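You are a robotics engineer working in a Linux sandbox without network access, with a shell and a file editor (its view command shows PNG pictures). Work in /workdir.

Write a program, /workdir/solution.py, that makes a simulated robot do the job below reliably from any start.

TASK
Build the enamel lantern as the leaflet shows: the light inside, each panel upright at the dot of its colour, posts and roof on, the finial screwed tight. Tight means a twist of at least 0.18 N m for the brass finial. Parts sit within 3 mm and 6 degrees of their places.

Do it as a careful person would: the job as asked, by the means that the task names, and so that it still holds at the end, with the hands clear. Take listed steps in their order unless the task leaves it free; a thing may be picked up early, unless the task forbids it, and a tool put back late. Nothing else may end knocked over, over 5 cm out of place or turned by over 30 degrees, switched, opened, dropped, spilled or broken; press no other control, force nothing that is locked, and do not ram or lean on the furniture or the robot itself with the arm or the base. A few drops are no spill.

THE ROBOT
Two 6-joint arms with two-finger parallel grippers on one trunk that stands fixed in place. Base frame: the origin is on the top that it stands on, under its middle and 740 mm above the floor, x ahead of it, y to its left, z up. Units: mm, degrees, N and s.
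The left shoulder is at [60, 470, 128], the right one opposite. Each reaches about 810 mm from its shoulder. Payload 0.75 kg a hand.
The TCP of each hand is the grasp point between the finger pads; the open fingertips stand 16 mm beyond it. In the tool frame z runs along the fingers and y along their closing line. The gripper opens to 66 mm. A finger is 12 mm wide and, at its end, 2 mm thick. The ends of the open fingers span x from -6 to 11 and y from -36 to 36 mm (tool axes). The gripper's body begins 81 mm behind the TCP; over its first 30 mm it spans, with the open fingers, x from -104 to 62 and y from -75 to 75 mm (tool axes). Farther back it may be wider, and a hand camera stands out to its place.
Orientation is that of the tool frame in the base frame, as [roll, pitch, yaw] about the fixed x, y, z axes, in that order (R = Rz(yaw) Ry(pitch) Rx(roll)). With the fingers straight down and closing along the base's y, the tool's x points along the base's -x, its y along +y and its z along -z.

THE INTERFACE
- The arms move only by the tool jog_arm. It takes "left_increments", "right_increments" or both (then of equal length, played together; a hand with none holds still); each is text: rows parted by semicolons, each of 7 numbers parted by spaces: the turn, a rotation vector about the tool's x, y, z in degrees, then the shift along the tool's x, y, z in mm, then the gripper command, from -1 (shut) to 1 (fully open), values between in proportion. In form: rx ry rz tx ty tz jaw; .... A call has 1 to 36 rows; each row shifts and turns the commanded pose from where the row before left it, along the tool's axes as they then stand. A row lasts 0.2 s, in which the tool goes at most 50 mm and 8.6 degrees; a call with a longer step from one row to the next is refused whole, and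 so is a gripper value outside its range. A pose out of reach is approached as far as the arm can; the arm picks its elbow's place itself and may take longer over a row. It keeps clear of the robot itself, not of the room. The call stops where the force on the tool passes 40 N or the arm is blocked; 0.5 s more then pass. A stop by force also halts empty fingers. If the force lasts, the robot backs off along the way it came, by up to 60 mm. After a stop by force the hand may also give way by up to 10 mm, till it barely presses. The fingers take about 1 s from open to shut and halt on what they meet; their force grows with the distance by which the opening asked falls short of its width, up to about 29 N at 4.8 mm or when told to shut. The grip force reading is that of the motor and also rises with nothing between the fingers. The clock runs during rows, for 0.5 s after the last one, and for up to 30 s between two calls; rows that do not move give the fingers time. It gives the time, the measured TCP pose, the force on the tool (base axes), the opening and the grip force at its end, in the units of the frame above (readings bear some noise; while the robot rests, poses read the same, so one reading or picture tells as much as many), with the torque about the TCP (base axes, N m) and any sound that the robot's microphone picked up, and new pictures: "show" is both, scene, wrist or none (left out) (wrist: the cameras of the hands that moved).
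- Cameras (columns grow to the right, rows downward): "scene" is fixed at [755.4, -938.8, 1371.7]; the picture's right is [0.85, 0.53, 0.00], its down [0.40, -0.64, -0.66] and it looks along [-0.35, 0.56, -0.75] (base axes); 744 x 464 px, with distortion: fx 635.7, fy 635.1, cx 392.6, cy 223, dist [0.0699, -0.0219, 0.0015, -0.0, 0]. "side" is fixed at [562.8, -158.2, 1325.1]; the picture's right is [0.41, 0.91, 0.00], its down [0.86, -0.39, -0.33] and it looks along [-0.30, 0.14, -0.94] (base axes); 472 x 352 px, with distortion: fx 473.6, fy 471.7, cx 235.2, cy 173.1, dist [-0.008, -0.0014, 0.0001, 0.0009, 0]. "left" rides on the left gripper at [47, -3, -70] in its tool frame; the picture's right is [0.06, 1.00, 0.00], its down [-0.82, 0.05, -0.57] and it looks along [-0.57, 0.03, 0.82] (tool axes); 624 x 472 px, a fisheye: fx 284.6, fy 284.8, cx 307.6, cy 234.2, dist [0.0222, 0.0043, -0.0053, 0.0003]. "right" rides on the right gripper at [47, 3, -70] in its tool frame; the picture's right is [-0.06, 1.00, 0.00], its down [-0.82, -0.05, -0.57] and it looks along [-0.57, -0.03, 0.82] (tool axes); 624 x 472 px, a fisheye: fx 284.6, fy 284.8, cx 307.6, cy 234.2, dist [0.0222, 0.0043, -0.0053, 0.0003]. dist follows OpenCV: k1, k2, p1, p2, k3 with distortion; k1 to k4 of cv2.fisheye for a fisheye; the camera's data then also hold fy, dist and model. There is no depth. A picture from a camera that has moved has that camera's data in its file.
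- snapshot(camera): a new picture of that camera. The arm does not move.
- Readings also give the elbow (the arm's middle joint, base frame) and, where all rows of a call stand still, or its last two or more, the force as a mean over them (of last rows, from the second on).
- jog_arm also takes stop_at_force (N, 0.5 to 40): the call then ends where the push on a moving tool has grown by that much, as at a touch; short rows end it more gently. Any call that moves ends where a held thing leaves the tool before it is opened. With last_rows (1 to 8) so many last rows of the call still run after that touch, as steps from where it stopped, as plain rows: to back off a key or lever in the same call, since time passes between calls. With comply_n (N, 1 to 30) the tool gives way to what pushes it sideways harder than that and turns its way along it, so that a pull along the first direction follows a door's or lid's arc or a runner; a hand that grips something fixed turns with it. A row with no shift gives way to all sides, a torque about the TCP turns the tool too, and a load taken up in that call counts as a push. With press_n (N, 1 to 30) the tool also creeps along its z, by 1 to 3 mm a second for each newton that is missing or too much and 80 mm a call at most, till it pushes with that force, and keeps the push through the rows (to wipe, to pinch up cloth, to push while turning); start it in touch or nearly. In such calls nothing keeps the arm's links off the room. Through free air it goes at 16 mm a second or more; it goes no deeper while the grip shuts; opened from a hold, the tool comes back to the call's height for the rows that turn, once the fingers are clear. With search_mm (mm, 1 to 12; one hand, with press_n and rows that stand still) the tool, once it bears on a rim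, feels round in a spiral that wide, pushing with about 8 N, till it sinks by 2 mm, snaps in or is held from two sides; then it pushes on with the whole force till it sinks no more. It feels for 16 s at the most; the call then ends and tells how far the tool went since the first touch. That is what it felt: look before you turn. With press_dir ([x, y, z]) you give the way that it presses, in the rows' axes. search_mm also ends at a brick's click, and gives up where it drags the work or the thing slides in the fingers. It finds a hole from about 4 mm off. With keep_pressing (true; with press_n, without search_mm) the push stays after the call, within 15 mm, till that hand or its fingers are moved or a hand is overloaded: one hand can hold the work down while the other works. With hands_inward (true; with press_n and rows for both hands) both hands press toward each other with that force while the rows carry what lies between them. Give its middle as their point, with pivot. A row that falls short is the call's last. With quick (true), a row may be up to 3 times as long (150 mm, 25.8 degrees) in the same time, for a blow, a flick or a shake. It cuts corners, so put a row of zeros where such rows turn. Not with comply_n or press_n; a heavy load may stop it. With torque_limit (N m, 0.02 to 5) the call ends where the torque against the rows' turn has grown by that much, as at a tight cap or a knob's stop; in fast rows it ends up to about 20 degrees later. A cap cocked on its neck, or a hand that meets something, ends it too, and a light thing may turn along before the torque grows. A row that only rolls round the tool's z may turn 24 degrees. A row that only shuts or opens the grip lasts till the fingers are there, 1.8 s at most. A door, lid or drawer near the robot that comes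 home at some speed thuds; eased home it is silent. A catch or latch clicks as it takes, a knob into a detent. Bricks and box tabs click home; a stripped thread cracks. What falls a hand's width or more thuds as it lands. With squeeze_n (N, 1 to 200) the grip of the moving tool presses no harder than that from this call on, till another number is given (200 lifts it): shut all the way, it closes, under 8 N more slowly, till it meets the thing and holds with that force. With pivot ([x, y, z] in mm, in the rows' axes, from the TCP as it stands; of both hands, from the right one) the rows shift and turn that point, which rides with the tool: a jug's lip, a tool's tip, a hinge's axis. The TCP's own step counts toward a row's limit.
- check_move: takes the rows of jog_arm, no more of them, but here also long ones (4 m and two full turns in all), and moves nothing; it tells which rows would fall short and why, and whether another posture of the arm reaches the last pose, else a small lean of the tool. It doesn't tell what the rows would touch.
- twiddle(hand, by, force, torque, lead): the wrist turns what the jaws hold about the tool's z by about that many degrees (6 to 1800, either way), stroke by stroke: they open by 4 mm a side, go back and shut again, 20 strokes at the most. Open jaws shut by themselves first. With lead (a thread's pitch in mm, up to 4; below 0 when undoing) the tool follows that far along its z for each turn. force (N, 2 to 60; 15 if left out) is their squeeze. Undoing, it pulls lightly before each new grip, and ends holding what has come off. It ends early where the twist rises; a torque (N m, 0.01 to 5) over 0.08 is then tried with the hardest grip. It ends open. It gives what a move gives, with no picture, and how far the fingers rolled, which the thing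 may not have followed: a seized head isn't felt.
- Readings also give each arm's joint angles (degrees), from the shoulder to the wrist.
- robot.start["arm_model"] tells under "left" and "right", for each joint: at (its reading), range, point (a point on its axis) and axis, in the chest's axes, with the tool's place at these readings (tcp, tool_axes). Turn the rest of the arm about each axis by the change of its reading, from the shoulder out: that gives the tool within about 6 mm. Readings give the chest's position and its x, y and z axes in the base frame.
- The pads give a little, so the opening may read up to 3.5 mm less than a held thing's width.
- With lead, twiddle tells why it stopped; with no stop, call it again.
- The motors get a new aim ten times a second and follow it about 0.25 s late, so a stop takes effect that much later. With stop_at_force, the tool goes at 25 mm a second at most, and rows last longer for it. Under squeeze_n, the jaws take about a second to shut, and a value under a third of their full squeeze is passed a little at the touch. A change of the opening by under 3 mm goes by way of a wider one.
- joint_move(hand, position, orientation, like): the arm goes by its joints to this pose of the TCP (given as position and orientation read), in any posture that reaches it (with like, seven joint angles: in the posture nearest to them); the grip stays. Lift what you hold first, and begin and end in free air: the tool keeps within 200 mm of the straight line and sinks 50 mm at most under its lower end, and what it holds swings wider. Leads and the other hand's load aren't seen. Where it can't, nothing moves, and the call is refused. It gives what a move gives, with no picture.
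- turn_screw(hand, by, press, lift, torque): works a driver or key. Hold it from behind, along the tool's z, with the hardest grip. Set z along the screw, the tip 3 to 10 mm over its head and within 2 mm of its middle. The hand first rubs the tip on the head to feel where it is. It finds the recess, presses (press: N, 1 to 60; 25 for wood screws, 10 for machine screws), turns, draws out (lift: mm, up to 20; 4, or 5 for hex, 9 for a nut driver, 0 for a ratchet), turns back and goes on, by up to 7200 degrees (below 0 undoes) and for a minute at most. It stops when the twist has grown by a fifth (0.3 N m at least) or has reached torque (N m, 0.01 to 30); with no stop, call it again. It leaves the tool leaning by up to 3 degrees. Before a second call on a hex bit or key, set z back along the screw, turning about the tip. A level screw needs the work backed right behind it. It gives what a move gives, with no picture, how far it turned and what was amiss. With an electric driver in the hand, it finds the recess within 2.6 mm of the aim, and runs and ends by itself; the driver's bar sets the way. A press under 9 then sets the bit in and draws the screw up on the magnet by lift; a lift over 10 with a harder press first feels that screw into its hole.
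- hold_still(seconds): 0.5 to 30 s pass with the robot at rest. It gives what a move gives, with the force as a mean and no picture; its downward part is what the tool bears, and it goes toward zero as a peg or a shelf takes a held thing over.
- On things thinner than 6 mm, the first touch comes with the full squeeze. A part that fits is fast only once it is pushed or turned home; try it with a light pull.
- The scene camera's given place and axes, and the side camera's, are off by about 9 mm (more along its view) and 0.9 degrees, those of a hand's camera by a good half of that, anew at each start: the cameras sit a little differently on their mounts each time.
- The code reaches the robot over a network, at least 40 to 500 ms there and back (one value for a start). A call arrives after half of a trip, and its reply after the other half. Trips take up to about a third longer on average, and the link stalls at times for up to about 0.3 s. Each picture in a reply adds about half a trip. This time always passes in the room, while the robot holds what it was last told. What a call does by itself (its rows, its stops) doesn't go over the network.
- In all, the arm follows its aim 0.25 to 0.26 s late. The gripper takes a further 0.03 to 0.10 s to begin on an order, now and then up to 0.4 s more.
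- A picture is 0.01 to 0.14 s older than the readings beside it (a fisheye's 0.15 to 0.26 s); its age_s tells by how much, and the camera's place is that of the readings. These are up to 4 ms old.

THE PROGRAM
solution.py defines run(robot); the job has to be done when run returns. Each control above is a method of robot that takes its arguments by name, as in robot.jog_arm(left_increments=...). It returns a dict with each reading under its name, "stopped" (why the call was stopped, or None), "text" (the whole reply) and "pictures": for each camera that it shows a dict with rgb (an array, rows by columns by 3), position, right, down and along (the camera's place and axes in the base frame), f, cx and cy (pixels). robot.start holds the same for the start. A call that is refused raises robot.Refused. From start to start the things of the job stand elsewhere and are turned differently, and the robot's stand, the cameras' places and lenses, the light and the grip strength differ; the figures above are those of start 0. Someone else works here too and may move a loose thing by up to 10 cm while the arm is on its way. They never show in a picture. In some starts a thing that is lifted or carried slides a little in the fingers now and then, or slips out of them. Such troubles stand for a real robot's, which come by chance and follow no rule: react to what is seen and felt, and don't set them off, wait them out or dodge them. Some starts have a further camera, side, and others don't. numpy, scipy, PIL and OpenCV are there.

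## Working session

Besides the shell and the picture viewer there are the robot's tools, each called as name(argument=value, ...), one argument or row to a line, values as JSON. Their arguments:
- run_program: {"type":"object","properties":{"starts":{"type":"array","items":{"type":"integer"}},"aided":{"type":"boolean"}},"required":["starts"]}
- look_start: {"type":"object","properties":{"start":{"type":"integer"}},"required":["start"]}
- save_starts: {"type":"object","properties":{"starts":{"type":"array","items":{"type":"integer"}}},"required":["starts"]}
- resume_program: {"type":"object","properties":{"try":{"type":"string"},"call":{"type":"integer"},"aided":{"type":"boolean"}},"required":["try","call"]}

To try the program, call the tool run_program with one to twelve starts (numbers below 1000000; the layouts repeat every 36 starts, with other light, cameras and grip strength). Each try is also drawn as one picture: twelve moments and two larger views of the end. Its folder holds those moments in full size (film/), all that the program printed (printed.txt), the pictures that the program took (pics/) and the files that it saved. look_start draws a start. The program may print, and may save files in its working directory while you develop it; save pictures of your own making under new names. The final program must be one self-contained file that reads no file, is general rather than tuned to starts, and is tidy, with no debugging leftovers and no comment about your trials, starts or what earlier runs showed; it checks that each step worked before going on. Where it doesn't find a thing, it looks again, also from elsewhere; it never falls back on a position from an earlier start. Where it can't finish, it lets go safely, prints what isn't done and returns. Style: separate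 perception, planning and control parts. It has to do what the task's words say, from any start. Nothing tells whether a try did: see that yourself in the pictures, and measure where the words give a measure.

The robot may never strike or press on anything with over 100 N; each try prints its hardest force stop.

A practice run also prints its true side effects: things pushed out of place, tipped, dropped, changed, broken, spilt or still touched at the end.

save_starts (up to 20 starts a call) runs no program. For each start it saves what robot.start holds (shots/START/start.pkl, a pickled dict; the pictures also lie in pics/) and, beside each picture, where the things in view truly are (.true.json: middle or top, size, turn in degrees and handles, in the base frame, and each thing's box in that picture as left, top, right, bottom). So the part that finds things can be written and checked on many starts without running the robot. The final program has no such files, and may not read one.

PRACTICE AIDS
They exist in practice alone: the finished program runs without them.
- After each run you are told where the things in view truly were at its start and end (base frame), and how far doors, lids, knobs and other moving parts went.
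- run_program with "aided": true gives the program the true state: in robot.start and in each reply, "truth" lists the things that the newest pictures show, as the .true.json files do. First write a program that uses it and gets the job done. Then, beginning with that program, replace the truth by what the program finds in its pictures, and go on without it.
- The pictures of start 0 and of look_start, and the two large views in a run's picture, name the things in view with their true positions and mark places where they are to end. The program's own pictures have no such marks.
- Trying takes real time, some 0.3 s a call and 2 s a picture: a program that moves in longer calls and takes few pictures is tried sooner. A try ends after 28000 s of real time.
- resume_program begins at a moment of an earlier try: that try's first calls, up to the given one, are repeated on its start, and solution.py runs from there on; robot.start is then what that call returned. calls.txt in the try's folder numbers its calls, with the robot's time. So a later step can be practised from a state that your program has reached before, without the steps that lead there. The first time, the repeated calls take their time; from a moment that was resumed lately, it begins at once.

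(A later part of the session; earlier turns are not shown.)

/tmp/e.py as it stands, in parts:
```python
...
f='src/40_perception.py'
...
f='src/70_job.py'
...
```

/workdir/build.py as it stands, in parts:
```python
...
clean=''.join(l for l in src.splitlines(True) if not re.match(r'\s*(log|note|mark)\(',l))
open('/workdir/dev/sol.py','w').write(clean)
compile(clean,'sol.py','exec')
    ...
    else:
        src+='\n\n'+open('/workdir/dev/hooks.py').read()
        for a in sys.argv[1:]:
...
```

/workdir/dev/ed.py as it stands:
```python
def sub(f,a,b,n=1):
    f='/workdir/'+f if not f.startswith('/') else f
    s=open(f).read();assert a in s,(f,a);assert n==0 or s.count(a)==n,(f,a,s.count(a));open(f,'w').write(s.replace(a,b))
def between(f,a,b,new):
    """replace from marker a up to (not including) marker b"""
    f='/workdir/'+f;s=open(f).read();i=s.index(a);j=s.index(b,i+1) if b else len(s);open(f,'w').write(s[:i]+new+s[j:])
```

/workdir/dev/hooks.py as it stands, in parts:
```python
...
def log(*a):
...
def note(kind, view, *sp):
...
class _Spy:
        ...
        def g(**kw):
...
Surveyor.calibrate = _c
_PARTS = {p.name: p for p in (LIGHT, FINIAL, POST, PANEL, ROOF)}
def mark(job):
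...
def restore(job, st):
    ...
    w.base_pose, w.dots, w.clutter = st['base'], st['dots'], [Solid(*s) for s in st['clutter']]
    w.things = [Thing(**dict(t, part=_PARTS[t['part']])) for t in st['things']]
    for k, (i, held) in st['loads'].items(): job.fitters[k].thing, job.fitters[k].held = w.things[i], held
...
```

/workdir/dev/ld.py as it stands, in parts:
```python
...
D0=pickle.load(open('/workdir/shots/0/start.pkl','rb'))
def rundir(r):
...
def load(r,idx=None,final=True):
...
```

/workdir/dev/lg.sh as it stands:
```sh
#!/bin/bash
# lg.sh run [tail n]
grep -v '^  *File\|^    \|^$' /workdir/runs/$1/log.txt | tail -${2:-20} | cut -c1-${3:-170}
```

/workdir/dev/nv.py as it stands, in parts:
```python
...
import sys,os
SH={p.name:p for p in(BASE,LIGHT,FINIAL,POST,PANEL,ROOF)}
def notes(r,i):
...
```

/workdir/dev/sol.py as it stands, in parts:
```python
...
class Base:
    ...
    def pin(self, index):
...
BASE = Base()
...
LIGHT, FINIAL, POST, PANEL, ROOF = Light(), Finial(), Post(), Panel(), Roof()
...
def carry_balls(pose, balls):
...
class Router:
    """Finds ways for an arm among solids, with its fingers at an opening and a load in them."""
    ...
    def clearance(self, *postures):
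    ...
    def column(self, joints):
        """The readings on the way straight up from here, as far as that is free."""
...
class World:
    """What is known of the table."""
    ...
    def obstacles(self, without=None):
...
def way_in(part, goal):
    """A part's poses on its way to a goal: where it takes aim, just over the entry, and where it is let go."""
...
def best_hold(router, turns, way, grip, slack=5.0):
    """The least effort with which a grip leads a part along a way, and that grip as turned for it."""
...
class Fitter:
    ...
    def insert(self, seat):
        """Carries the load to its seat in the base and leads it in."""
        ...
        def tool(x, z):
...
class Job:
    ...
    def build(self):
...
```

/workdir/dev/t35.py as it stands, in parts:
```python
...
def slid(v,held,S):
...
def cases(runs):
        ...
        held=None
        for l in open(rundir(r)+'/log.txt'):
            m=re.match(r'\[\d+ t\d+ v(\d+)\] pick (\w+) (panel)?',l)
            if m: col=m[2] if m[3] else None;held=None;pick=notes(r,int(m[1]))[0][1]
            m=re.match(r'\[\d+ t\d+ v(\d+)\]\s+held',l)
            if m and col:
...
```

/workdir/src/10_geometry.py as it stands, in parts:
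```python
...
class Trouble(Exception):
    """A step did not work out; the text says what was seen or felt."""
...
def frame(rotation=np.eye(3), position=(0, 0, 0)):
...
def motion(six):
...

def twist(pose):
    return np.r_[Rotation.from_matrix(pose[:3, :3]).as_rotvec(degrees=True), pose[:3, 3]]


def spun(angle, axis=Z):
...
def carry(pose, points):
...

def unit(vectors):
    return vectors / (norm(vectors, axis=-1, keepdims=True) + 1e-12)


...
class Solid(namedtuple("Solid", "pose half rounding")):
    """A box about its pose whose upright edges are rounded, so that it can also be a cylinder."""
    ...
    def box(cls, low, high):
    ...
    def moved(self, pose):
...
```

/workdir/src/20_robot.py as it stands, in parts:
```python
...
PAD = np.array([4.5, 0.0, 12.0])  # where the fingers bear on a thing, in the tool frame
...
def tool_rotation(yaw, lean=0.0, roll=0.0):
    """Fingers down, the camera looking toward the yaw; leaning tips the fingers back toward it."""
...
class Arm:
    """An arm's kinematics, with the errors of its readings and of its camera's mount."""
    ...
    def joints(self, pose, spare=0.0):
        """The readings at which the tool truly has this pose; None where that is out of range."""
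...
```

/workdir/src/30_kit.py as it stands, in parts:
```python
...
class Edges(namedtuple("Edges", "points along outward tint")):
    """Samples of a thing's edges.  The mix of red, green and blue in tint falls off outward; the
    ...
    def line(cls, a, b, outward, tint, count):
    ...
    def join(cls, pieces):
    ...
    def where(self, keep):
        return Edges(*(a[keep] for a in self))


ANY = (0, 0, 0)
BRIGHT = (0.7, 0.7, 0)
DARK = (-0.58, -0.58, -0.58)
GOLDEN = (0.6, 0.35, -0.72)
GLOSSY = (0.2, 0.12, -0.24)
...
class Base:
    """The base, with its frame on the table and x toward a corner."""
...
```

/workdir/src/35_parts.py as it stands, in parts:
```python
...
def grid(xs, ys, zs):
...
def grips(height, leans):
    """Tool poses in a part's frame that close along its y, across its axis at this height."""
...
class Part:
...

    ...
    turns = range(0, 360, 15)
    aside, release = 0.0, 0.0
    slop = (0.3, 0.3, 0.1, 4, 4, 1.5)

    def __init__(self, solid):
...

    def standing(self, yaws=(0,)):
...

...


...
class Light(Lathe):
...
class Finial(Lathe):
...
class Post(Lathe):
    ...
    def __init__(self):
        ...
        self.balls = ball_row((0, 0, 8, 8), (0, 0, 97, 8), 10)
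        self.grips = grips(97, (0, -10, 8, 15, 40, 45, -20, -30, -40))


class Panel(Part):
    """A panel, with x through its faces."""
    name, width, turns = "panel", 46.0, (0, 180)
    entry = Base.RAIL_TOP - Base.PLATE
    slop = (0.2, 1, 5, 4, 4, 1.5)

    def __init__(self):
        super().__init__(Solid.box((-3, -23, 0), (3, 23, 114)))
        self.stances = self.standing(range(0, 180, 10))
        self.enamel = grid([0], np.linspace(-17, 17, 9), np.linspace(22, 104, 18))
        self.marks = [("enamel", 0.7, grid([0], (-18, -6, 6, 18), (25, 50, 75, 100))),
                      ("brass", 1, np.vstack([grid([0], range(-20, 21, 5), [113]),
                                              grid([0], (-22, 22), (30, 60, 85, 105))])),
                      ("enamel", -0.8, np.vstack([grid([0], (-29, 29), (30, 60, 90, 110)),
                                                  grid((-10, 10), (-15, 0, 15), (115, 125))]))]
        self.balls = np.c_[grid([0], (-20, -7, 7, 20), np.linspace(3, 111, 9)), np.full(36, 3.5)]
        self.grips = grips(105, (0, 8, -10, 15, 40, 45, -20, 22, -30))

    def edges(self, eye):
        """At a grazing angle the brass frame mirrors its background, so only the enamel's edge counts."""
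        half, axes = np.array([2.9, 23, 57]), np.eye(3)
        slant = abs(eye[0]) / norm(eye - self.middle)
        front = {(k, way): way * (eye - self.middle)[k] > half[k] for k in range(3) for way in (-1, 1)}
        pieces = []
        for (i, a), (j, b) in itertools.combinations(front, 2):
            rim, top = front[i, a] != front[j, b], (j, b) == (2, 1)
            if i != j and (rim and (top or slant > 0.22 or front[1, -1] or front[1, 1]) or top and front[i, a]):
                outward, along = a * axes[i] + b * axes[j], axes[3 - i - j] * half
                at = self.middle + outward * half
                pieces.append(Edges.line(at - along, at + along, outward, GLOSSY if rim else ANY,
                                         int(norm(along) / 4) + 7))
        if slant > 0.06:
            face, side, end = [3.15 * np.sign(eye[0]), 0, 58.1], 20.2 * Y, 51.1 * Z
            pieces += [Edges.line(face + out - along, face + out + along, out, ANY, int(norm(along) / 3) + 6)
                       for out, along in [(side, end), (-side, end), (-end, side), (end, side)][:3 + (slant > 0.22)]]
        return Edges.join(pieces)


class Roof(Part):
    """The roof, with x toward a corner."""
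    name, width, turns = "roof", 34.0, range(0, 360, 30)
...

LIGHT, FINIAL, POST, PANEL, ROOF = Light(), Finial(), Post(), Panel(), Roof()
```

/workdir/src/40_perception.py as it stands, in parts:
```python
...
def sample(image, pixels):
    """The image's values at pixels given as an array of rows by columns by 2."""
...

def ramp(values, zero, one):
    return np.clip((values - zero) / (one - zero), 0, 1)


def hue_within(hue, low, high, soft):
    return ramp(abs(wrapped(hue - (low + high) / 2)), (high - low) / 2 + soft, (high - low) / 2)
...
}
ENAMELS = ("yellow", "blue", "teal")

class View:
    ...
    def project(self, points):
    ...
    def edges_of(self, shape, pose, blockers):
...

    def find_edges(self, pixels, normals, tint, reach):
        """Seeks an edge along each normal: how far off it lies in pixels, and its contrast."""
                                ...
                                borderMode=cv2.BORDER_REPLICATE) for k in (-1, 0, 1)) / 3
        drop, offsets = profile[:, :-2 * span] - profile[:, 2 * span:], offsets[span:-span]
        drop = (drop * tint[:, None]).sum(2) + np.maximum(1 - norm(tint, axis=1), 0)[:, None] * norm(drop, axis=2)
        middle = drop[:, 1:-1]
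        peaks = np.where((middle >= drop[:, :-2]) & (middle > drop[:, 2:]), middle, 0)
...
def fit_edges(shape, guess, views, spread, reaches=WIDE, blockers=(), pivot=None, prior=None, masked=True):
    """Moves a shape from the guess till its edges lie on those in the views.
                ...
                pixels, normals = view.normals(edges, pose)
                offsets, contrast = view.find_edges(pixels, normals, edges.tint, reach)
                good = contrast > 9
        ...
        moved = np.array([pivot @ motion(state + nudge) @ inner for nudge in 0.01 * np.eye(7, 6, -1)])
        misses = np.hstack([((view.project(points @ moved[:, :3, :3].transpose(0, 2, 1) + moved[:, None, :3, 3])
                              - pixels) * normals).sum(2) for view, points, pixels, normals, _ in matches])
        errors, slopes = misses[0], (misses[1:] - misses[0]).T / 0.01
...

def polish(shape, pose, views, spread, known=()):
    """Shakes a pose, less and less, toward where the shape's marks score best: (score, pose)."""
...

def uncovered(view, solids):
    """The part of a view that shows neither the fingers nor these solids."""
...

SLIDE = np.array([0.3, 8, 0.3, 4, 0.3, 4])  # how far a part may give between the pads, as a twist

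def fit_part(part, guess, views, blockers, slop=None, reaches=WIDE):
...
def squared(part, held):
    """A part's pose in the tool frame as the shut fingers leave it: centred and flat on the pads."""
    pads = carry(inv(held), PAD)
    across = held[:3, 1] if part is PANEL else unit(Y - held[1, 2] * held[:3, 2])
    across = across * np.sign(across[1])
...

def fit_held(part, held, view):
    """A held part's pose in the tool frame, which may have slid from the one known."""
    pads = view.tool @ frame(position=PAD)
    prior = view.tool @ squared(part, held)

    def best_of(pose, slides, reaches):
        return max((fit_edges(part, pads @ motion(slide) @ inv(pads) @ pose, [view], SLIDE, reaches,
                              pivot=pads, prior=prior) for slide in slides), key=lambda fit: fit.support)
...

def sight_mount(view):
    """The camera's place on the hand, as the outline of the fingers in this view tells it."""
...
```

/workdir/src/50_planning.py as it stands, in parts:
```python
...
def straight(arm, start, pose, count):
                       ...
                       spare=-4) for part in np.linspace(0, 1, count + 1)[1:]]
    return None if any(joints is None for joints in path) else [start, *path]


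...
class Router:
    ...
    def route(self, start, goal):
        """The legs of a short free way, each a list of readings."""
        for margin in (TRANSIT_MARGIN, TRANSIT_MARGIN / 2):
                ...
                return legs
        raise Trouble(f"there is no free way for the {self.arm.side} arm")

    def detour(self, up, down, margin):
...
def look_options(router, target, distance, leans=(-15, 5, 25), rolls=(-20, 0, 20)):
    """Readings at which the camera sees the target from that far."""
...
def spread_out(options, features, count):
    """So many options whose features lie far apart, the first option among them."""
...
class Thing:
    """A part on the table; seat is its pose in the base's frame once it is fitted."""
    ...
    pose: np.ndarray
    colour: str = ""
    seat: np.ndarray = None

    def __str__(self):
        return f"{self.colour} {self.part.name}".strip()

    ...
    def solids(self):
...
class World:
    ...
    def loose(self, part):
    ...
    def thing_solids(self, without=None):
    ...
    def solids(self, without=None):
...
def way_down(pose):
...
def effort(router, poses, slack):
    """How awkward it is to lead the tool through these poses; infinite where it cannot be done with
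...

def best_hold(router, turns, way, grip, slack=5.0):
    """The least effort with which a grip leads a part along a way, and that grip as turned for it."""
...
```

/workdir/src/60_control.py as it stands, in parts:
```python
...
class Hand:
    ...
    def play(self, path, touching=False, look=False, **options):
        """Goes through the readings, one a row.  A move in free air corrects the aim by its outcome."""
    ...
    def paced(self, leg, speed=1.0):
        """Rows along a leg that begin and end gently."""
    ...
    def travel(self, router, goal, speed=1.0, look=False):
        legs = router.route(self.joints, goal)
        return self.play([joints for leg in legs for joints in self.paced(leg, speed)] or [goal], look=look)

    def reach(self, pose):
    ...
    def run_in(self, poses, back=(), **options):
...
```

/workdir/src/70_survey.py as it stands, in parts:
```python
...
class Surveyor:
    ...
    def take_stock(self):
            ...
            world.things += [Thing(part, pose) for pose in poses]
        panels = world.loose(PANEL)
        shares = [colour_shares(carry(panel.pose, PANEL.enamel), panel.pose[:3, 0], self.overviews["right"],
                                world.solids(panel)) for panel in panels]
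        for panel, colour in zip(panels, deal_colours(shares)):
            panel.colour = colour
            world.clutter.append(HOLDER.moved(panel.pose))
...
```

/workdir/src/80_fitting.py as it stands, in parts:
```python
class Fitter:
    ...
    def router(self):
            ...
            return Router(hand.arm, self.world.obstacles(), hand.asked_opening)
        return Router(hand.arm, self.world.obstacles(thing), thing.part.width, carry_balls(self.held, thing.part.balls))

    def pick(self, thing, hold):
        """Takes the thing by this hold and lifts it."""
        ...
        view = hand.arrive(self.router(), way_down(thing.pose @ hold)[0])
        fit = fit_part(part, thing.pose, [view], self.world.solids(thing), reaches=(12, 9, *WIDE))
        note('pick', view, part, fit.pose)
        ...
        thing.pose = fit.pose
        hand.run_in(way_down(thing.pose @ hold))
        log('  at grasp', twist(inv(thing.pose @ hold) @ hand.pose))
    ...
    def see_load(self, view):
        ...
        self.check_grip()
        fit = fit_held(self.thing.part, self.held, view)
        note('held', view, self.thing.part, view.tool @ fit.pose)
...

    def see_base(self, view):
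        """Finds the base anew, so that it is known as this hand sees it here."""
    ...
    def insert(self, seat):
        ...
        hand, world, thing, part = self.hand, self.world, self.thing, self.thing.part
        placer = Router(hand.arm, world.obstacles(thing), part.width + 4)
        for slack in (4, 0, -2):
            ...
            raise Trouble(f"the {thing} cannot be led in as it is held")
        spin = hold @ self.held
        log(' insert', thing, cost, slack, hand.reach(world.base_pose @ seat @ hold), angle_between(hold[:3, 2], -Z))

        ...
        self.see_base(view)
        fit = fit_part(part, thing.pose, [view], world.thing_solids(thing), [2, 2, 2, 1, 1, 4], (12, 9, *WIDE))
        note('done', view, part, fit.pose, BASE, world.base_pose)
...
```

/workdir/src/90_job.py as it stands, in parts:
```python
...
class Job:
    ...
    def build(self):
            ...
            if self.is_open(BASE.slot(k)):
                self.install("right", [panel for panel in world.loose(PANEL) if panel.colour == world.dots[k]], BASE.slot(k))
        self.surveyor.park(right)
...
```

```bash
cd /workdir; python3 - <<'EOF'
import sys; sys.path.insert(0,'/workdir/dev')
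from ed import *
sub('src/10_geometry.py','''def twist(pose):''','''def motions(sixes):
    poses = np.tile(np.eye(4), (len(sixes), 1, 1))
    poses[:, :3, :3], poses[:, :3, 3] = Rotation.from_rotvec(sixes[:, :3], degrees=True).as_matrix(), sixes[:, 3:]
    return poses


def twist(pose):''')
sub('src/10_geometry.py','''def unit(vectors):''','''def carry_each(poses, points):
    return points @ poses[:, :3, :3].transpose(0, 2, 1) + poses[:, None, :3, 3]


def ramp(values, zero, one):
    return np.clip((values - zero) / (one - zero), 0, 1)


def unit(vectors):''')
sub('src/40_perception.py','''def ramp(values, zero, one):
    return np.clip((values - zero) / (one - zero), 0, 1)


''','')
sub('src/35_parts.py','''    aside, release = 0.0, 0.0
''','''    aside, release = 0.0, 0.0
    picture = None
''')
between('src/35_parts.py','class Panel(Part)','class Roof(Part)','''class Panel(Part):
    """A panel, with x through its faces.  Its picture is painted from ellipses on a ground colour,
    each as (across, up, half width, half height, colour); tint tells the ground from the frame."""
    width, turns = 46.0, (0, 180)
    entry = Base.RAIL_TOP - Base.PLATE
    slop = (0.2, 1, 5, 4, 4, 1.5)
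    FACE = grid([3.15], np.r_[-21.6, np.linspace(-18, 18, 13), 21.6], np.linspace(3.5, 111.5, 28))

    def __init__(self, name="panel", tint=ANY, ground=None, ellipses=()):
        super().__init__(Solid.box((-3, -23, 0), (3, 23, 114)))
        self.name, self.tint = name, tint
        self.stances = self.standing(range(0, 180, 10))
        self.enamel = grid([0], np.linspace(-17, 17, 9), np.linspace(22, 104, 18))
        self.marks = [("enamel", 0.7, grid([0], (-18, -6, 6, 18), (25, 50, 75, 100))),
                      ("brass", 1, np.vstack([grid([0], range(-20, 21, 5), [113]),
                                              grid([0], (-22, 22), (30, 60, 85, 105))])),
                      ("enamel", -0.8, np.vstack([grid([0], (-29, 29), (30, 60, 90, 110)),
                                                  grid((-10, 10), (-15, 0, 15), (115, 125))]))]
        self.balls = np.c_[grid([0], (-20, -7, 7, 20), np.linspace(3, 111, 9)), np.full(36, 3.5)]
        self.grips = grips(102, (0, 8, -10)) + grips(105, (0, 8, -10, 15, 40, 45, -20, -30))
        if ground:
            _, across, up = self.FACE.T
            paint = np.tile(np.array(ground, float), (len(up), 1))
            for y, z, wide, high, colour in ellipses:
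                paint += ramp(np.hypot((across - y) / wide, (up - z) / high), 1.12, 0.88)[:, None] * (colour - paint)
            paint[(abs(across) > 20.2) | (abs(up - 58.1) > 51.1)] = 100, 78, 38
            self.picture = paint.reshape(15, 28, 3)

    def edges(self, eye):
        """At a grazing angle the brass frame mirrors its background, so only the enamel's edge counts."""
        half, axes = np.array([2.9, 23, 57]), np.eye(3)
        slant = abs(eye[0]) / norm(eye - self.middle)
        front = {(k, way): way * (eye - self.middle)[k] > half[k] for k in range(3) for way in (-1, 1)}
        pieces = []
        for (i, a), (j, b) in itertools.combinations(front, 2):
            rim, top = front[i, a] != front[j, b], (j, b) == (2, 1)
            if i != j and (rim and (top or slant > 0.22 or front[1, -1] or front[1, 1]) or top and front[i, a]):
                outward, along = a * axes[i] + b * axes[j], axes[3 - i - j] * half
                at = self.middle + outward * half
                pieces.append(Edges.line(at - along, at + along, outward, GLOSSY if rim else ANY,
                                         int(norm(along) / 4) + 7))
        if slant > 0.06:
            face, side, end = [3.15 * np.sign(eye[0]), 0, 58.1], 20.2 * Y, 51.1 * Z
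            pieces += [Edges.line(face + out - along, face + out + along, out, self.tint, int(norm(along) / 3) + 6)
                       for out, along in [(side, end), (-side, end), (-end, side), (end, side)][:3 + (slant > 0.22)]]
        return Edges.join(pieces)


''')
sub('src/35_parts.py','''LIGHT, FINIAL, POST, PANEL, ROOF = Light(), Finial(), Post(), Panel(), Roof()
''','''LIGHT, FINIAL, POST, ROOF, ANY_PANEL = Light(), Finial(), Post(), Roof(), Panel()
PINK, IVORY, NAVY, OCHRE = (143, 86, 78), (160, 142, 112), (43, 36, 52), (150, 120, 70)
PANELS = {
    "yellow": Panel("yellow panel", ANY, (146, 116, 25), [
        (0, 91.5, 12, 12, PINK), (0, 62, 8.8, 8.8, IVORY), (0, 33, 12, 12, PINK),
        (0, 91.5, 4.5, 4.5, OCHRE), (0, 62, 3.8, 3.8, OCHRE), (0, 33, 4.5, 4.5, OCHRE)]),
    "blue": Panel("blue panel", (-0.5, -0.35, 0.75), (20, 21, 66), [
        (0, 99.5, 6.4, 6.4, (112, 20, 12)), (-10.5, 55, 8, 7, IVORY), (11, 52, 8.5, 8.5, IVORY),
        (-0.5, 56, 3.5, 14, IVORY)]),
    "teal": Panel("teal panel", (-0.78, 0.15, 0.55), (26, 65, 64), [
        (-4, 93.5, 11.5, 9, NAVY), (8.5, 87, 6.5, 9, NAVY), (0.7, 63, 13, 8, (45, 60, 30)),
        (-4, 35, 11.5, 9, NAVY), (8.5, 28.5, 6.5, 9, NAVY)]),
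}
''')
sub('src/40_perception.py','ENAMELS = ("yellow", "blue", "teal")','ENAMELS = tuple(PANELS)')
sub('src/40_perception.py','''((view.project(points @ moved[:, :3, :3].transpose(0, 2, 1) + moved[:, None, :3, 3])
                              - pixels) * normals).sum(2) for view, points, pixels, normals, _ in matches])''','''((view.project(carry_each(moved, points)) - pixels) * normals).sum(2)
                            for view, points, pixels, normals, _ in matches])''')
between('src/40_perception.py','def polish(','def uncovered(','''def marks_score(shape, poses, views, masks):
    """For each pose, how well the views show the colours that mark the shape."""
    scores = 0
    for name, weight, points in shape.marks:
        pixels = [view.project(carry_each(poses, points)) for view in views]
        seen = [sample(mask, p) for mask, p in zip(masks, pixels)]
        shown = sum(s * sample(view.colour(name), p) for view, p, s in zip(views, pixels, seen))
        scores += weight * (shown / np.maximum(sum(seen), min(2, len(views)))).mean(1)
    return scores


def picture_score(panel, poses, view):
    """For each pose, how well the view correlates with the picture on the panel's near face."""
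    behind = ((view.eye - poses[:, :3, 3]) * poses[:, :3, 0]).sum(1) < 0
    faces = np.where(behind[:, None, None], poses @ spun(180), poses)
    opponents = np.array([[0.4, 1, 0.6], [0.4, -1, 0.6], [0.4, 0, -1.2]], np.float32)
    seen = sample(view.rgb, view.project(carry_each(faces, panel.FACE))).reshape(-1, *panel.picture.shape)
    seen, painted, scores = seen @ opponents, panel.picture[None] @ opponents, 0
    for axes in ((1, 2), 1):  # against the whole face's mean colour, and against each row's
        a, b = (values - values.mean(axes, keepdims=True) for values in (seen, painted))
        scores += 0.5 * (a * b).sum((1, 2, 3)) / np.sqrt((a * a).sum((1, 2, 3)) * (b * b).sum() + 1e3)
    return scores


def outline_score(shape, poses, view, blockers):
    """For each of some poses near the first, how much sharper the view is across the edges than along them."""
    edges = view.edges_of(shape, poses[0], blockers)
    if not len(edges.points):
        return np.zeros(len(poses))
    normals, pixels = view.normals(edges, poses[0])[1], view.project(carry_each(poses, edges.points))
    across, along = (sample(view.rgb, pixels - step) - sample(view.rgb, pixels + step)
                     for step in (normals, normals[:, ::-1] * [-1, 1]))
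    drop = edges.drop(across) - 0.7 * norm(along, axis=2)
    return (drop / (abs(drop) + 25)).mean(1)


def shake(score, centre, width, rounds):
    """Shakes a twist, less and less, toward where it scores best: (score, twist)."""
    chance, scatter = np.random.default_rng(0), np.diag(np.square(width))
    for _ in range(rounds):
        trials = np.vstack([centre, chance.multivariate_normal(centre, scatter, 160)])
        scores = score(trials)
        best = np.argsort(scores)[-16:]
        steps, centre = trials[best] - centre, trials[best].mean(0)
        scatter = 0.25 * scatter + 0.9 * np.cov(steps.T) + 0.1 * steps.T @ steps / len(steps)
    return scores[best].mean(), centre


def polish(shape, pose, views, spread, known=()):
    """Moves a pose to where the shape's marks score best: (score, pose)."""
    masks = [uncovered(view, known) for view in views]
    pivot, inner = pose @ frame(position=shape.middle), frame(position=-shape.middle)
    score, best = shake(lambda trials: marks_score(shape, pivot @ motions(trials) @ inner, views, masks)
                        - 0.004 * ((trials / spread) ** 2).sum(1), np.zeros(6), spread, 10)
    return score, pivot @ motion(best) @ inner


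def track(part, guess, view, spread, pivot=None, blockers=()):
    """Finds a part in one view, where it has moved from the guess by a twist of about `spread` in the
    frame `pivot` (else about its middle).  Returns how like the part it looks, from 0 to 1, and its pose."""
    spread = np.array(spread, float)
    pivot = guess @ frame(position=part.middle) if pivot is None else pivot
    inner = inv(pivot) @ guess

    def colours(poses):
        if part.picture is None:
            return marks_score(part, poses, [view], [view.field])
        return picture_score(part, poses, view)

    def score(trials):
        poses = pivot @ motions(trials) @ inner
        return (colours(poses) + 1.5 * outline_score(part, poses, view, blockers)
                - 0.05 * np.log1p(((5 * trials / (spread + 3)) ** 2).sum(1)) - 0.01 * ((trials / spread) ** 2).sum(1))

    trials = np.random.default_rng(0).normal(0, spread, (600, 6))
    scores, starts = colours(pivot @ motions(trials) @ inner), [np.zeros(6)]
    for _ in range(2):
        starts.append(trials[scores.argmax()])
        scores[norm((trials - starts[-1]) / (spread + 1), axis=1) < 0.8] = -1
    width = np.minimum(spread, 0.7 + spread / 5)
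    rough = max((shake(score, start, width, 5) for start in starts), key=lambda found: found[0])[1]
    pose = pivot @ motion(shake(score, rough, width / 3, 3)[1]) @ inner
    pose = fit_edges(part, pose, [view], np.minimum(spread, 0.7), (2, 1.5, 1.5), blockers, pivot).pose
    log('    track', colours(pose[None])[0], outline_score(part, pose[None], view, blockers)[0])
    return min(colours(pose[None])[0], 1.5 * outline_score(part, pose[None], view, blockers)[0]), pose


''')
sub('src/30_kit.py','''        return Edges(*(a[keep] for a in self))
''','''        return Edges(*(a[keep] for a in self))

    def drop(self, changes):
        """How much these changes of colour, one for each sample, look like the edge."""
        return (changes * self.tint).sum(-1) + np.maximum(1 - norm(self.tint, axis=1), 0) * norm(changes, axis=-1)
''')
sub('src/40_perception.py','def find_edges(self, pixels, normals, tint, reach):','def find_edges(self, edges, pixels, normals, reach):')
sub('src/40_perception.py','''        drop, offsets = profile[:, :-2 * span] - profile[:, 2 * span:], offsets[span:-span]
        drop = (drop * tint[:, None]).sum(2) + np.maximum(1 - norm(tint, axis=1), 0)[:, None] * norm(drop, axis=2)
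''','''        drop = edges.drop((profile[:, :-2 * span] - profile[:, 2 * span:]).swapaxes(0, 1)).T
        offsets = offsets[span:-span]
''')
sub('src/40_perception.py','view.find_edges(pixels, normals, edges.tint, reach)','view.find_edges(edges, pixels, normals, reach)')
sub('src/40_perception.py','if part is PANEL else','if isinstance(part, Panel) else')
between('src/40_perception.py','def fit_held(','def sight_mount(','''def fit_held(part, held, view):
    """How like the part the hand's load looks, and its pose in the tool frame; it may have slid."""
    likeness, pose = track(part, view.tool @ held, view, SLIDE, view.tool @ frame(position=PAD))
    return likeness, inv(view.tool) @ pose


''')
sub('src/40_perception.py','SLIDE = np.array([0.3, 8, 0.3, 4, 0.3, 4])','SLIDE = np.array([0.5, 8, 0.5, 3, 0.3, 4])')
EOF
python3 build.py; cd dev; sed -i 's/SH={p.name:p for p in(BASE,LIGHT,FINIAL,POST,PANEL,ROOF)}/SH={p.name:p for p in(BASE,LIGHT,FINIAL,POST,ANY_PANEL,ROOF,*PANELS.values())}/' nv.py
cat > t37.py <<'EOF'
from ld import *
from nv import notes,SH
import re,sys
def parts(part,pose,v):
    c=picture_score(part,pose[None],v)[0] if part.picture is not None else marks_score(part,pose[None],[v],[v.field])[0]
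    return f'{c:.2f}/{outline_score(part,pose[None],v,[])[0]:.2f}'
for r in sys.argv[1:]:
    out=''
    for l in open(rundir(r)+'/log.txt'):
        m=re.match(r'\[\d+ t\d+ v(\d+)\] pick (\w+( panel)?)',l)
        if m:
            part=SH[m[2]];held=None;i=int(m[1]);v=load(r,[i],final=False)[0][i];g=notes(r,i)[0][1]
            tw=np.array(l[l.rindex('[')+1:l.rindex(']')].split(),float);g0=g@inv(motion(tw))
            s,p=track(part,g0,v,part.slop);print(out);out=f'{r[-2:]} {i} {m[2][:6]} {parts(part,p,v)} {twist(inv(g0)@p)[[1,3,4,5]].round(1)}'
        m=re.match(r'\[\d+ t\d+ v(\d+)\]\s+held',l)
        if m:
            i=int(m[1]);v=load(r,[i],final=False)[0][i]
            if held is None: held=squared(part,inv(v.tool)@notes(r,i)[0][1])
            s,held=fit_held(part,held,v);out+=f' | {parts(part,v.tool@held,v)} '+','.join(f'{x:.1f}' for x in held[:3,3])
    print(out)
EOF
time python3 t37.py 013_start4 013_start0 013_start6
```

```text
1683 linesTraceback (most recent call last):
  File "/workdir/dev/t37.py", line 1, in <module>
    from ld import *
  File "/workdir/dev/ld.py", line 1, in <module>
    from sol import *
  File "/workdir/dev/sol.py", line 1445, in <module>
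    KIT = ((PANEL, "right", 6), (POST, "left", 6), (ROOF, "left", 1), (LIGHT, "right", 1), (FINIAL, "right", 1))
            ^^^^^
NameError: name 'PANEL' is not defined. Did you mean: 'PANELS'?

real	0m0.390s
user	0m0.528s
sys	0m0.020s
```

```bash
cd /workdir; python3 - <<'EOF'
import sys; sys.path.insert(0,'/workdir/dev')
from ed import *
sub('src/70_survey.py','KIT = ((PANEL,','KIT = ((ANY_PANEL,')
sub('src/70_survey.py','world.loose(PANEL)','world.loose(ANY_PANEL)')
sub('src/70_survey.py','PANEL.enamel','panel.part.enamel')
sub('src/70_survey.py','panel.colour = colour','panel.part = PANELS[colour]')
sub('src/50_planning.py','''    colour: str = ""
''','')
sub('src/50_planning.py','return f"{self.colour} {self.part.name}".strip()','return self.part.name')
sub('src/90_job.py','[panel for panel in world.loose(PANEL) if panel.colour == world.dots[k]]','world.loose(PANELS[world.dots[k]])')
sub('dev/hooks.py','(LIGHT, FINIAL, POST, PANEL, ROOF)','(LIGHT, FINIAL, POST, ROOF, *PANELS.values())')
sub('dev/hooks.py',"w.things = [Thing(**dict(t, part=_PARTS[t['part']])) for t in st['things']]","w.things = [Thing(**{k: v for k, v in dict(t, part=_PARTS[(t.get('colour', '') + ' ' + t['part']).strip()]).items() if k != 'colour'}) for t in st['things']]")
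EOF
python3 build.py; cd dev; time python3 t37.py 013_start4 013_start0 013_start6
```

```text
1682 lines

t4 29 light 0.84/0.74 [ 0.1 -0.   0.9  1. ] | 0.78/0.62 -13.6,-0.2,29.3 | 0.62/0.54 -13.4,-0.2,31.0 | 0.55/0.51 -13.5,-0.2,30.5 | 0.54/0.53 -13.7,-0.0,29.4 | 0.79/0.49 -13.1,-0.3,31.5
t4 36 yellow 0.63/0.66 [ 0.9 -1.9 -0.  -0.4] | 0.72/0.56 -10.2,0.3,116.4 | 0.70/0.64 -10.7,0.3,116.3 | 0.74/0.63 -10.9,0.3,116.1 | 0.70/0.56 -10.9,0.3,116.2 | 0.70/0.56 -11.1,0.3,116.2
t4 43 blue p 0.79/0.53 [-0.4  1.1 -0.6 -0.6] | 0.81/0.52 20.9,-2.2,115.0 | 0.73/0.49 22.6,-1.9,114.8 | 0.68/0.52 21.4,-2.0,114.8 | 0.69/0.50 21.4,-1.9,114.7 | 0.68/0.54 21.8,-1.9,114.7
t4 50 teal p 0.42/0.44 [ 0.2 -0.  -0.7 -0.5] | 0.59/0.39 -16.7,0.2,116.9 | 0.55/0.42 -16.6,0.2,117.0 | 0.52/0.44 -16.7,-0.1,117.1 | 0.54/0.46 -16.2,0.1,117.2 | 0.40/0.36 -16.2,0.3,117.2
t4 57 teal p 0.39/0.41 [ 0.7 -0.8 -0.2 -0.3] | 0.74/0.46 -11.0,-1.0,115.5 | 0.65/0.43 -9.9,-1.0,116.4 | 0.50/0.36 -10.4,-1.1,116.0 | 0.50/0.36 -9.9,-1.2,116.2 | 0.48/0.43 -10.3,-1.3,115.9
t4 64 blue p 0.63/0.45 [-0.4  1.2  0.1  0. ] | 0.77/0.50 -6.8,0.2,122.8 | 0.77/0.54 -6.5,0.2,122.6 | 0.74/0.55 -6.5,0.1,122.8 | 0.72/0.50 -5.6,0.2,123.3 | 0.72/0.50 -6.2,0.1,123.0
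t4 71 yellow 0.71/0.64 [-0.4  0.8  0.2  0.2]

t0 29 light 0.81/0.81 [-0.4  0.4 -1.   0.8] | 0.71/0.64 -12.4,0.1,29.7 | 0.55/0.57 -12.7,0.1,30.0 | 0.45/0.54 -12.6,0.2,29.3 | 0.36/0.75 -13.0,-0.1,27.0 | 0.81/0.49 -12.0,-0.2,30.2
t0 36 yellow 0.56/0.62 [ 0.9 -1.5 -0.6 -1.2] | 0.68/0.64 -23.7,1.2,112.1 | 0.76/0.70 -24.1,1.4,112.1 | 0.78/0.81 -23.9,1.5,112.2 | 0.76/0.78 -23.7,1.3,112.3 | 0.77/0.77 -23.6,1.1,112.3 | 0.76/0.76 -23.6,1.1,112.1 | 0.76/0.72 -23.6,1.2,112.3 | 0.79/0.72 -23.9,1.1,112.2

t6 29 light 0.78/0.81 [ 0.1 -0.2 -0.5  0. ] | 0.83/0.79 -13.2,-0.2,30.4 | 0.86/0.77 -13.5,0.0,30.1 | 0.91/0.75 -13.5,0.1,30.1 | 0.89/0.76 -13.6,0.2,29.8 | 0.73/0.55 -13.4,0.0,30.1
t6 36 teal p 0.78/0.51 [-0.2  1.2 -0.2 -0.8] | 0.78/0.55 21.4,0.5,113.9 | 0.54/0.56 21.7,0.4,114.0 | 0.53/0.48 22.2,0.5,114.0 | 0.52/0.53 22.3,0.5,114.0 | 0.52/0.54 22.2,0.5,114.1
t6 43 yellow 0.70/0.56 [-0.6  1.9 -0.3 -0.4] | 0.77/0.54 -0.1,0.7,116.6 | 0.80/0.55 0.1,0.7,116.7 | 0.84/0.59 0.1,0.8,116.6 | 0.76/0.49 0.3,0.8,116.7 | 0.76/0.51 0.3,0.7,116.8
t6 50 blue p 0.79/0.54 [-0.5  1.7 -0.5 -0.6] | 0.81/0.56 20.3,-0.6,114.9 | 0.72/0.45 20.6,-0.7,114.8 | 0.75/0.48 20.4,-0.7,114.9 | 0.72/0.49 20.9,-0.7,114.9 | 0.70/0.51 20.8,-0.6,114.9
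t6 57 blue p 0.66/0.47 [-0.7  1.6 -0.9 -0.4] | 0.75/0.50 -13.8,-0.9,119.8 | 0.78/0.44 -12.9,-0.8,120.4 | 0.78/0.40 -13.4,-0.7,120.2 | 0.74/0.48 -13.6,-0.8,120.0 | 0.67/0.46 -14.0,-0.9,119.4
t6 64 yellow 0.74/0.69 [-0.4  1.2 -0.4 -0.7] | 0.84/0.57 -10.8,0.2,115.2 | 0.76/0.59 -10.6,0.2,115.8 | 0.73/0.51 -11.1,0.4,115.6 | 0.71/0.61 -10.7,0.2,115.7 | 0.67/0.57 -11.3,0.2,114.9
t6 71 teal p 0.73/0.53 [-0.4  1.4 -0.5 -0.4] | 0.76/0.56 23.2,0.1,114.7 | 0.66/0.58 24.2,0.1,114.5 | 0.63/0.58 23.6,0.1,114.3 | 0.63/0.58 24.0,0.1,114.5 | 0.63/0.57 25.7,0.2,113.8
t6 78 post 0.78/0.51 [ 0.   0.4  1.8 -1.1] | 0.82/0.56 -30.2,0.6,104.4
real	0m16.704s
user	0m16.343s
sys	0m0.577s
```

```bash
cd /workdir/dev; cat > st.py <<'EOF'
from ld import *
P={p.name:p for p in (LIGHT,FINIAL,POST,ROOF,*PANELS.values())}
def state(r,k=-1):
    fs=sorted(glob.glob(rundir(r)+'/m/*.pkl'),key=lambda f:int(f.split('/')[-1][:-4]))
    st=pickle.load(open(fs[k] if k<20 else f'{rundir(r)}/m/{k}.pkl','rb'))
    w=World();w.base_pose,w.dots,w.clutter=st['base'],st['dots'],[Solid(*s) for s in st['clutter']]
    w.things=[Thing(**{k: v for k, v in dict(t, part=P[(t.get('colour', '') + ' ' + t['part']).strip()]).items() if k != 'colour'}) for t in st['things']]
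    A={}
    for s,h in st['hands'].items():
        a=A[s]=Arm(s,D0);a.offsets,a.shift,a.mount=h[:3];a.at=h[3]
    return w,A
EOF
cat > t38.py <<'EOF'
from st import *
from nv import notes
w,A=state('013_start6');a=A['left'];print(a.offsets,a.shift)
v=load('013_start6',[79],False)[0][79];held=inv(v.tool)@notes('013_start6',79)[0][1]
t=min(w.loose(POST),key=lambda t:norm(t.pose[:2,3]-v.tool[:2,3]))
k=max(range(6),key=lambda k:norm((w.base_pose@BASE.pin(k))[:2,3]-a.shoulder[:2]));goal=w.base_pose@BASE.pin(k);print(goal[:3,3],norm(goal[:2,3]-a.shoulder[:2]))
R=Router(a,w.obstacles(t),20)
for g,l in zip(POST.grips,(0,-10,8,15,40,45,-20,-30,-40)): print(l,best_hold(R,POST.turns,way_in(POST,goal),g)[0])
c,hold=best_hold(R,POST.turns,way_in(POST,goal),inv(held),4)
R=Router(a,w.obstacles(t),16,carry_balls(held,POST.balls))
for q in (v.joints,a.joints(way_in(POST,goal)[0]@hold)):
    col=R.column(q);print(len(col),np.array([R.clearance(j) for j in col]),col[0],col[-1])
EOF
python3 t38.py
```

```text
[-0.15 -0.28 -0.15  1.37 -1.08  2.8 ] [ 0.37 -0.23 -0.99]
[246.66 -51.2   30.39] 553.6152411282745
0 inf
-10 inf
8 inf
15 2.7973514399557162
40 1.7449215182623847
45 1.6448813916069218
-20 2.491656543759605
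-30 1.8197471326499286
-40 1.8744250594368237
15 [38.96 39.03 39.1  39.17 39.26 39.37 39.71 42.53 47.85 50.   50.   50.   50.   50.   50.  ] [ 61.37   4.53 110.21  25.89  96.07  38.4 ] [ 61.37  -0.1   83.1   31.45 123.75  55.04]
4 [11.3  11.36 11.41 11.47] [55.95 42.9  41.22 39.13 95.2  92.21] [ 55.95  46.25  27.98  40.03 102.68  98.75]
```

```bash
cd /workdir; python3 - <<'EOF'
import sys; sys.path.insert(0,'/workdir/dev')
from ed import *
sub('src/35_parts.py','grips(97, (0, -10, 8, 15, 40, 45, -20, -30, -40))','grips(97, (0, -10, 8, -20, -30, 15, -40, 40, 45))')
sub('src/40_perception.py','''        return (colours(poses) + 1.5 * outline_score''','''        return (weight * colours(poses) + 1.5 * outline_score''')
sub('src/40_perception.py','''    inner = inv(pivot) @ guess

''','''    inner, weight = inv(pivot) @ guess, 0.3 if part.picture is None else 1.0

''')
sub('src/50_planning.py','''        """The legs of a short free way, each a list of readings."""''','''        """The legs of a short free way, each a list of readings; None if there is none."""''')
sub('src/50_planning.py','''        raise Trouble(f"there is no free way for the {self.arm.side} arm")
''','''        return None
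''')
sub('src/60_control.py','''        return self.play([joints for leg in legs for joints in self.paced(leg, speed)] or [goal], look=look)''','''        if legs is None:
            raise Trouble(f"there is no free way for the {self.side} arm")
        return self.play([joints for leg in legs for joints in self.paced(leg, speed)], look=look)''')
between('src/50_planning.py','def best_hold(',None,'''def ranked_holds(router, part, way, grip, slack=5.0):
    """The turns of a grip that lead a part along a way, as (effort, hold) with the easiest first."""
    holds = [spun(angle) @ grip for angle in part.turns]
    rated = [(effort(router, [pose @ hold for pose in way], slack), hold) for hold in holds]
    return sorted((pair for pair in rated if np.isfinite(pair[0])), key=lambda pair: pair[0])


def carrier(arm, world, thing, held):
    """The router for an arm that carries the thing at this pose in the tool frame."""
    return Router(arm, world.obstacles(thing), thing.part.width, carry_balls(held, thing.part.balls))


def plan_delivery(arm, world, thing, held, start, way):
    """The hold, turned from the present one, with which a carried thing gets to a way and along it."""
    placer, router = Router(arm, world.obstacles(thing), thing.part.width + 4), carrier(arm, world, thing, held)
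    for slack in (4, 0, -2):
        for _, hold in ranked_holds(placer, thing.part, way, inv(held), slack)[:4]:
            if router.route(start, arm.joints(way[0] @ hold, slack)):
                return hold
    return None


def plan_transfer(arm, world, thing, way):
    """The least effort with which an arm takes the thing along a way, and the hold to pick it up by."""
    part, obstacles = thing.part, world.obstacles(thing)
    picker, placer = Router(arm, obstacles, part.width + 14), Router(arm, obstacles, part.width + 4)
    options = []
    for rank, grip in enumerate(part.grips):
        places = ranked_holds(placer, part, way, grip)[:3]
        picks = ranked_holds(picker, part, way_down(thing.pose), grip)[:1] if places else []
        options += [(a + b + 0.25 * rank, pick, place) for a, pick in picks for b, place in places]
    for cost, pick, place in sorted(options, key=lambda option: option[0])[:8]:
        start, goal = arm.joints(way_down(thing.pose)[0] @ pick), arm.joints(way[0] @ place)
        if carrier(arm, world, thing, inv(pick)).route(start, goal):
            return cost, pick
    return np.inf, None


''')
between('src/80_fitting.py','        return Router(hand.arm, self.world.obstacles(thing), thing.part.width, carry','    def pick(','''        return carrier(hand.arm, self.world, thing, self.held)

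''')
between('src/80_fitting.py','        fit = fit_part(part, thing.pose, [view], self.world.solids(thing), reaches','        hand.run_in(way_down','''        likeness, pose = track(part, thing.pose, view, part.slop, blockers=self.world.solids(thing))
        note('pick', view, part, pose)
        log('pick', thing, likeness, twist(inv(thing.pose) @ pose))
        if likeness < 0.3:
            raise Trouble(f"the {thing} is not where it was")
        thing.pose = pose
''')
between('src/80_fitting.py','        fit = fit_held(self.thing.part','    def see_base','''        likeness, held = fit_held(self.thing.part, self.held, view)
        note('held', view, self.thing.part, view.tool @ held)
        log('  held', self.hand.opening, likeness, held[:3, 3], twist(inv(self.held) @ held)[[0, 1, 5]])
        if likeness < 0.2:
            raise Trouble(f"the {self.thing} does not lie in the hand as it should")
        self.held, self.thing.pose = held, view.tool @ held

''')
between('src/80_fitting.py','        placer = Router(hand.arm, world.obstacles(thing), part.width + 4)','        spin = hold','''        hold = plan_delivery(hand.arm, world, thing, self.held, hand.joints, way_in(part, world.base_pose @ seat))
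        if hold is None:
            raise Trouble(f"the {thing} cannot be led in as it is held")
''')
sub('src/80_fitting.py',"thing, cost, slack, hand.reach","thing, hand.reach")
between('src/80_fitting.py','        fit = fit_part(part, thing.pose, [view], world.thing_solids(thing)',None,'''        likeness, pose = track(part, thing.pose, view, [2, 2, 2, 1, 1, 4], thing.pose, world.thing_solids(thing))
        note('done', view, part, pose, BASE, world.base_pose)
        log('  RELEASED', likeness, twist(inv(thing.pose) @ pose))


''')
sub('src/40_perception.py',"    log('    track', colours(pose[None])[0], outline_score(part, pose[None], view, blockers)[0])\n","")
EOF
cat > dev/x2.py <<'EOF'
def resumed(job):
    job.build()
    w, L, R = job.world, job.hands['left'], job.hands['right']
    roof, = w.loose(ROOF); f = job.fitters['left']
    seat = frame(position=124*Z)
    c, hold = plan_transfer(L.arm, w, roof, way_in(ROOF, w.base_pose @ seat)); log('roofplan', c)
    f.pick(roof, hold); mark(job)
    L.travel(f.router(), L.reach(frame(tool_rotation(-70, 75), (250, 230, 260))))
    centre = carry(L.pose @ f.held, 10*Z)
    router = job.fitters['right'].router()
    opts = look_options(router, centre, 260, leans=(60, 80, 100, 120), rolls=(-20, 0, 20))
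    opts = [q for q in opts if R.arm.pose(q)[1, 3] < 40]
    log(len(opts))
    opts.sort(key=lambda q: -unit(centre-(R.arm.pose(q)@R.arm.mount)[:3,3])@(L.pose@f.held)[:3,2])
    for q in spread_out(opts, [(R.arm.pose(q) @ R.arm.mount)[:3, 3] for q in opts], 4):
        v = R.travel(router, q, look=True); note('u', v, ROOF, L.pose @ f.held)
EOF
python3 build.py x2 "RESUME='013_start6:109'"; cd dev; python3 t37.py 013_start0 013_start6 | grep 'light\|post'
```

```text
1696 lines
t0 29 light 0.81/0.81 [-0.5  0.4 -0.9  0.8] | 0.72/0.64 -12.4,-0.1,30.1 | 0.55/0.58 -12.7,0.0,30.1 | 0.45/0.54 -12.7,0.1,29.4 | 0.36/0.76 -13.0,-0.1,27.0 | 0.80/0.49 -12.0,-0.1,30.1
t6 29 light 0.78/0.82 [ 0.3 -0.3 -0.5  0. ] | 0.83/0.79 -13.3,-0.3,30.4 | 0.85/0.77 -13.5,-0.0,30.2 | 0.91/0.76 -13.5,0.1,30.0 | 0.89/0.76 -13.6,0.2,29.8 | 0.73/0.55 -13.4,0.0,30.1
t6 78 post 0.78/0.51 [ 0.   0.4  1.8 -1. ] | 0.80/0.55 -31.4,0.3,104.0
```

resume_program(
  try="013_start6",
  call=109,
)

```text
start 6: the program ran to its end; ended at 515 s after 21 calls; force stops 0; side effects: lantern post0 is still touched; picture: runs/014_start6/film.png
truly, at the start (base frame, mm): lantern base middle [222.0, 13.0, 94.0], turned -10.0 degrees; blue crane panel middle [200.0, -280.0, 67.0], turned 90.0 degrees; teal pine panel middle [125.0, -190.0, 67.0], turned 90.0 degrees; yellow blossom panel middle [50.0, -280.0, 67.0], turned 90.0 degrees; blue crane panel middle [50.0, -190.0, 67.0], turned 90.0 degrees; teal pine panel middle [200.0, -190.0, 67.0], turned 90.0 degrees; yellow blossom panel middle [125.0, -280.0, 67.0], turned 90.0 degrees; red lantern post middle [95.0, 195.0, 63.0], turned 90.0 degrees; red lantern post middle [95.0, 255.0, 63.0], turned 90.0 degrees; red lantern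 post middle [95.0, 315.0, 63.0], turned 90.0 degrees; red lantern post middle [40.0, 195.0, 63.0], turned 90.0 degrees; red lantern post middle [40.0, 255.0, 63.0], turned 90.0 degrees; red lantern post middle [40.0, 315.0, 63.0], turned 90.0 degrees; cream ring light middle [246.0, -259.0, 29.0], turned 144.0 degrees; green lantern roof middle [220.0, 255.0, 34.0], turned 90.0 degrees; brass finial middle [327.0, -126.0, 20.0], turned 134.0 degrees
truly, at the end (base frame, mm): lantern base middle [222.0, 13.0, 94.0], turned -10.0 degrees; blue crane panel middle [276.0, 32.0, 75.0], turned 110.0 degrees; teal pine panel middle [213.0, -39.0, 75.0], turned 170.0 degrees; yellow blossom panel middle [271.0, -28.0, 75.0], turned 50.0 degrees; blue crane panel middle [174.0, -5.0, 75.0], turned 110.0 degrees; teal pine panel middle [230.0, 63.0, 75.0], turned 170.0 degrees; yellow blossom panel middle [178.0, 49.0, 75.0], turned -129.0 degrees; red lantern post middle [287.0, 2.0, 93.0], turned 65.0 degrees; red lantern post middle [95.0, 255.0, 63.0], turned 90.0 degrees; red lantern post middle [95.0, 315.0, 63.0], turned 90.0 degrees; red lantern post middle [245.0, -49.0, 83.0], turned 140.0 degrees; red lantern post middle [40.0, 255.0, 63.0], turned 90.0 degrees; red lantern post middle [40.0, 315.0, 63.0], turned 90.0 degrees; cream ring light middle [221.0, 12.0, 37.0], turned 68.0 degrees; green lantern roof middle [220.0, 255.0, 34.0], turned 90.0 degrees; brass finial middle [327.0, -126.0, 20.0], turned 134.0 degrees
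```

```bash
cd /workdir; dev/lg.sh 014_start6 70 150 | grep -v '  base'; cd dev; python3 nv.py 014_start6 1 2 3 4 5f 6f 9 10 s=330 c=4
```

```text
[110 t418 v-1] MARK
[110 t418 v-1] plans [3.42 3.43 3.5  3.6  3.44 3.41]
[112 t435 v0] pick post 0.76790994 [ 0.81  0.06 -0.01  0.02  3.18 -1.62]
[113 t439 v0]   at grasp [ 0.24  0.15 -0.08 -0.12  0.12  0.04]
[115 t444 v1]   held 14.4 0.62 [52.32  0.34 95.4 ] [-0.18  0.09  0.08]
[115 t444 v1]  insert post [ 60.41  32.37  65.3   28.11  74.51 -78.63] 29.85
[116 t450 v2]   held 14.4 0.46 [52.55  0.01 95.69] [ 0.17 -0.33 -0.37]
[116 t450 v2]    seen [-0.4   0.9   0.66 14.56  6.55 44.67]
[117 t456 v3]    rehearsed [ 0.06 -0.06  0.04  0.07 -1.97 26.8 ]
[117 t456 v3]   held 14.4 0.36 [52.58  0.14 95.83] [-0.11  0.   -0.14]
[117 t456 v3]    seen [ 1.14 -0.42 -0.01  0.09 -3.74 27.12]
[118 t464 v4]    tried [-0.15 -0.03 -0.03  0.87 -1.11 17.24] [2.4, -2.1, 1.8]
[118 t464 v4]   held 14.4 0.26 [52.45 -0.09 95.78] [0.16 0.02 0.12]
[118 t464 v4]    seen [-0.07  0.03  0.02  0.47 -1.71 17.51]
[119 t466 v5]    home [-0.25  0.62 -0.09 -0.76 -1.68  7.85] [-4.1, 6.0, -0.6]
[119 t466 v5]   held 14.4 0.26 [52.33  0.35 95.91] [-0.28  0.2  -0.05]
[119 t466 v5]    seen [-0.38  0.26 -0.05 -0.34 -1.49  7.59]
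[121 t470 v6]   RELEASED 0.53309584 [-1.12 -1.16  0.35 -0.72  1.22 -0.91]
[121 t470 v6] MARK
[121 t470 v6] plans [2.11 2.49 3.18 3.28 2.49]
[123 t483 v7] pick post 0.49 [-0.2  -0.2   0.01 -0.28  1.75 -2.68]
[124 t488 v7]   at grasp [ 0.01 -0.12 -0.15 -0.55  1.33  0.53]
[126 t492 v8]   held 14.1 0.42 [ 18.51  -0.69 106.44] [-0.84  0.19 -0.8 ]
[126 t492 v8]  insert post [ 61.61  30.58  63.84   4.87  80.56 -41.62] 8.87
[127 t498 v9]   held 14.1 0.57 [ 19.68  -1.1  106.26] [ 0.93  0.51 -0.  ]
[127 t498 v9]    seen [ 1.16  2.19  0.59 22.27  4.27 47.47]
[128 t505 v10]    rehearsed [ 0.06 -0.15  0.17 -1.93 -1.21 28.26]
[128 t505 v10]   held 14.1 0.25 [ 19.49  -0.74 106.29] [-0.05 -0.24  0.  ]
[128 t505 v10]    seen [ 0.08 -0.61  0.26 -1.94 -1.57 28.96]
[129 t512 v11]    tried [-0.11 -0.45 -0.52  0.03 -0.99 17.19] [3.0, -5.6, 2.8]
[129 t512 v11]   held 14.1 0.31 [ 19.53  -0.71 106.59] [-0.07 -0.04 -0.3 ]
[129 t512 v11]    seen [-0.46 -0.27 -0.47  0.14 -0.89 16.67]
[130 t515 v12]    home [ 0.25 -0.1  -0.09 -0.25  0.19  9.91] [-1.7, 3.2, -0.1]
[130 t515 v12]   held 14.1 0.19 [ 19.29  -0.41 106.55] [-0.01 -0.18  0.09]
[130 t515 v12] TROUBLE the post does not lie in the hand as it should
[130 t515 v12] END real 875 cpu 17
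```

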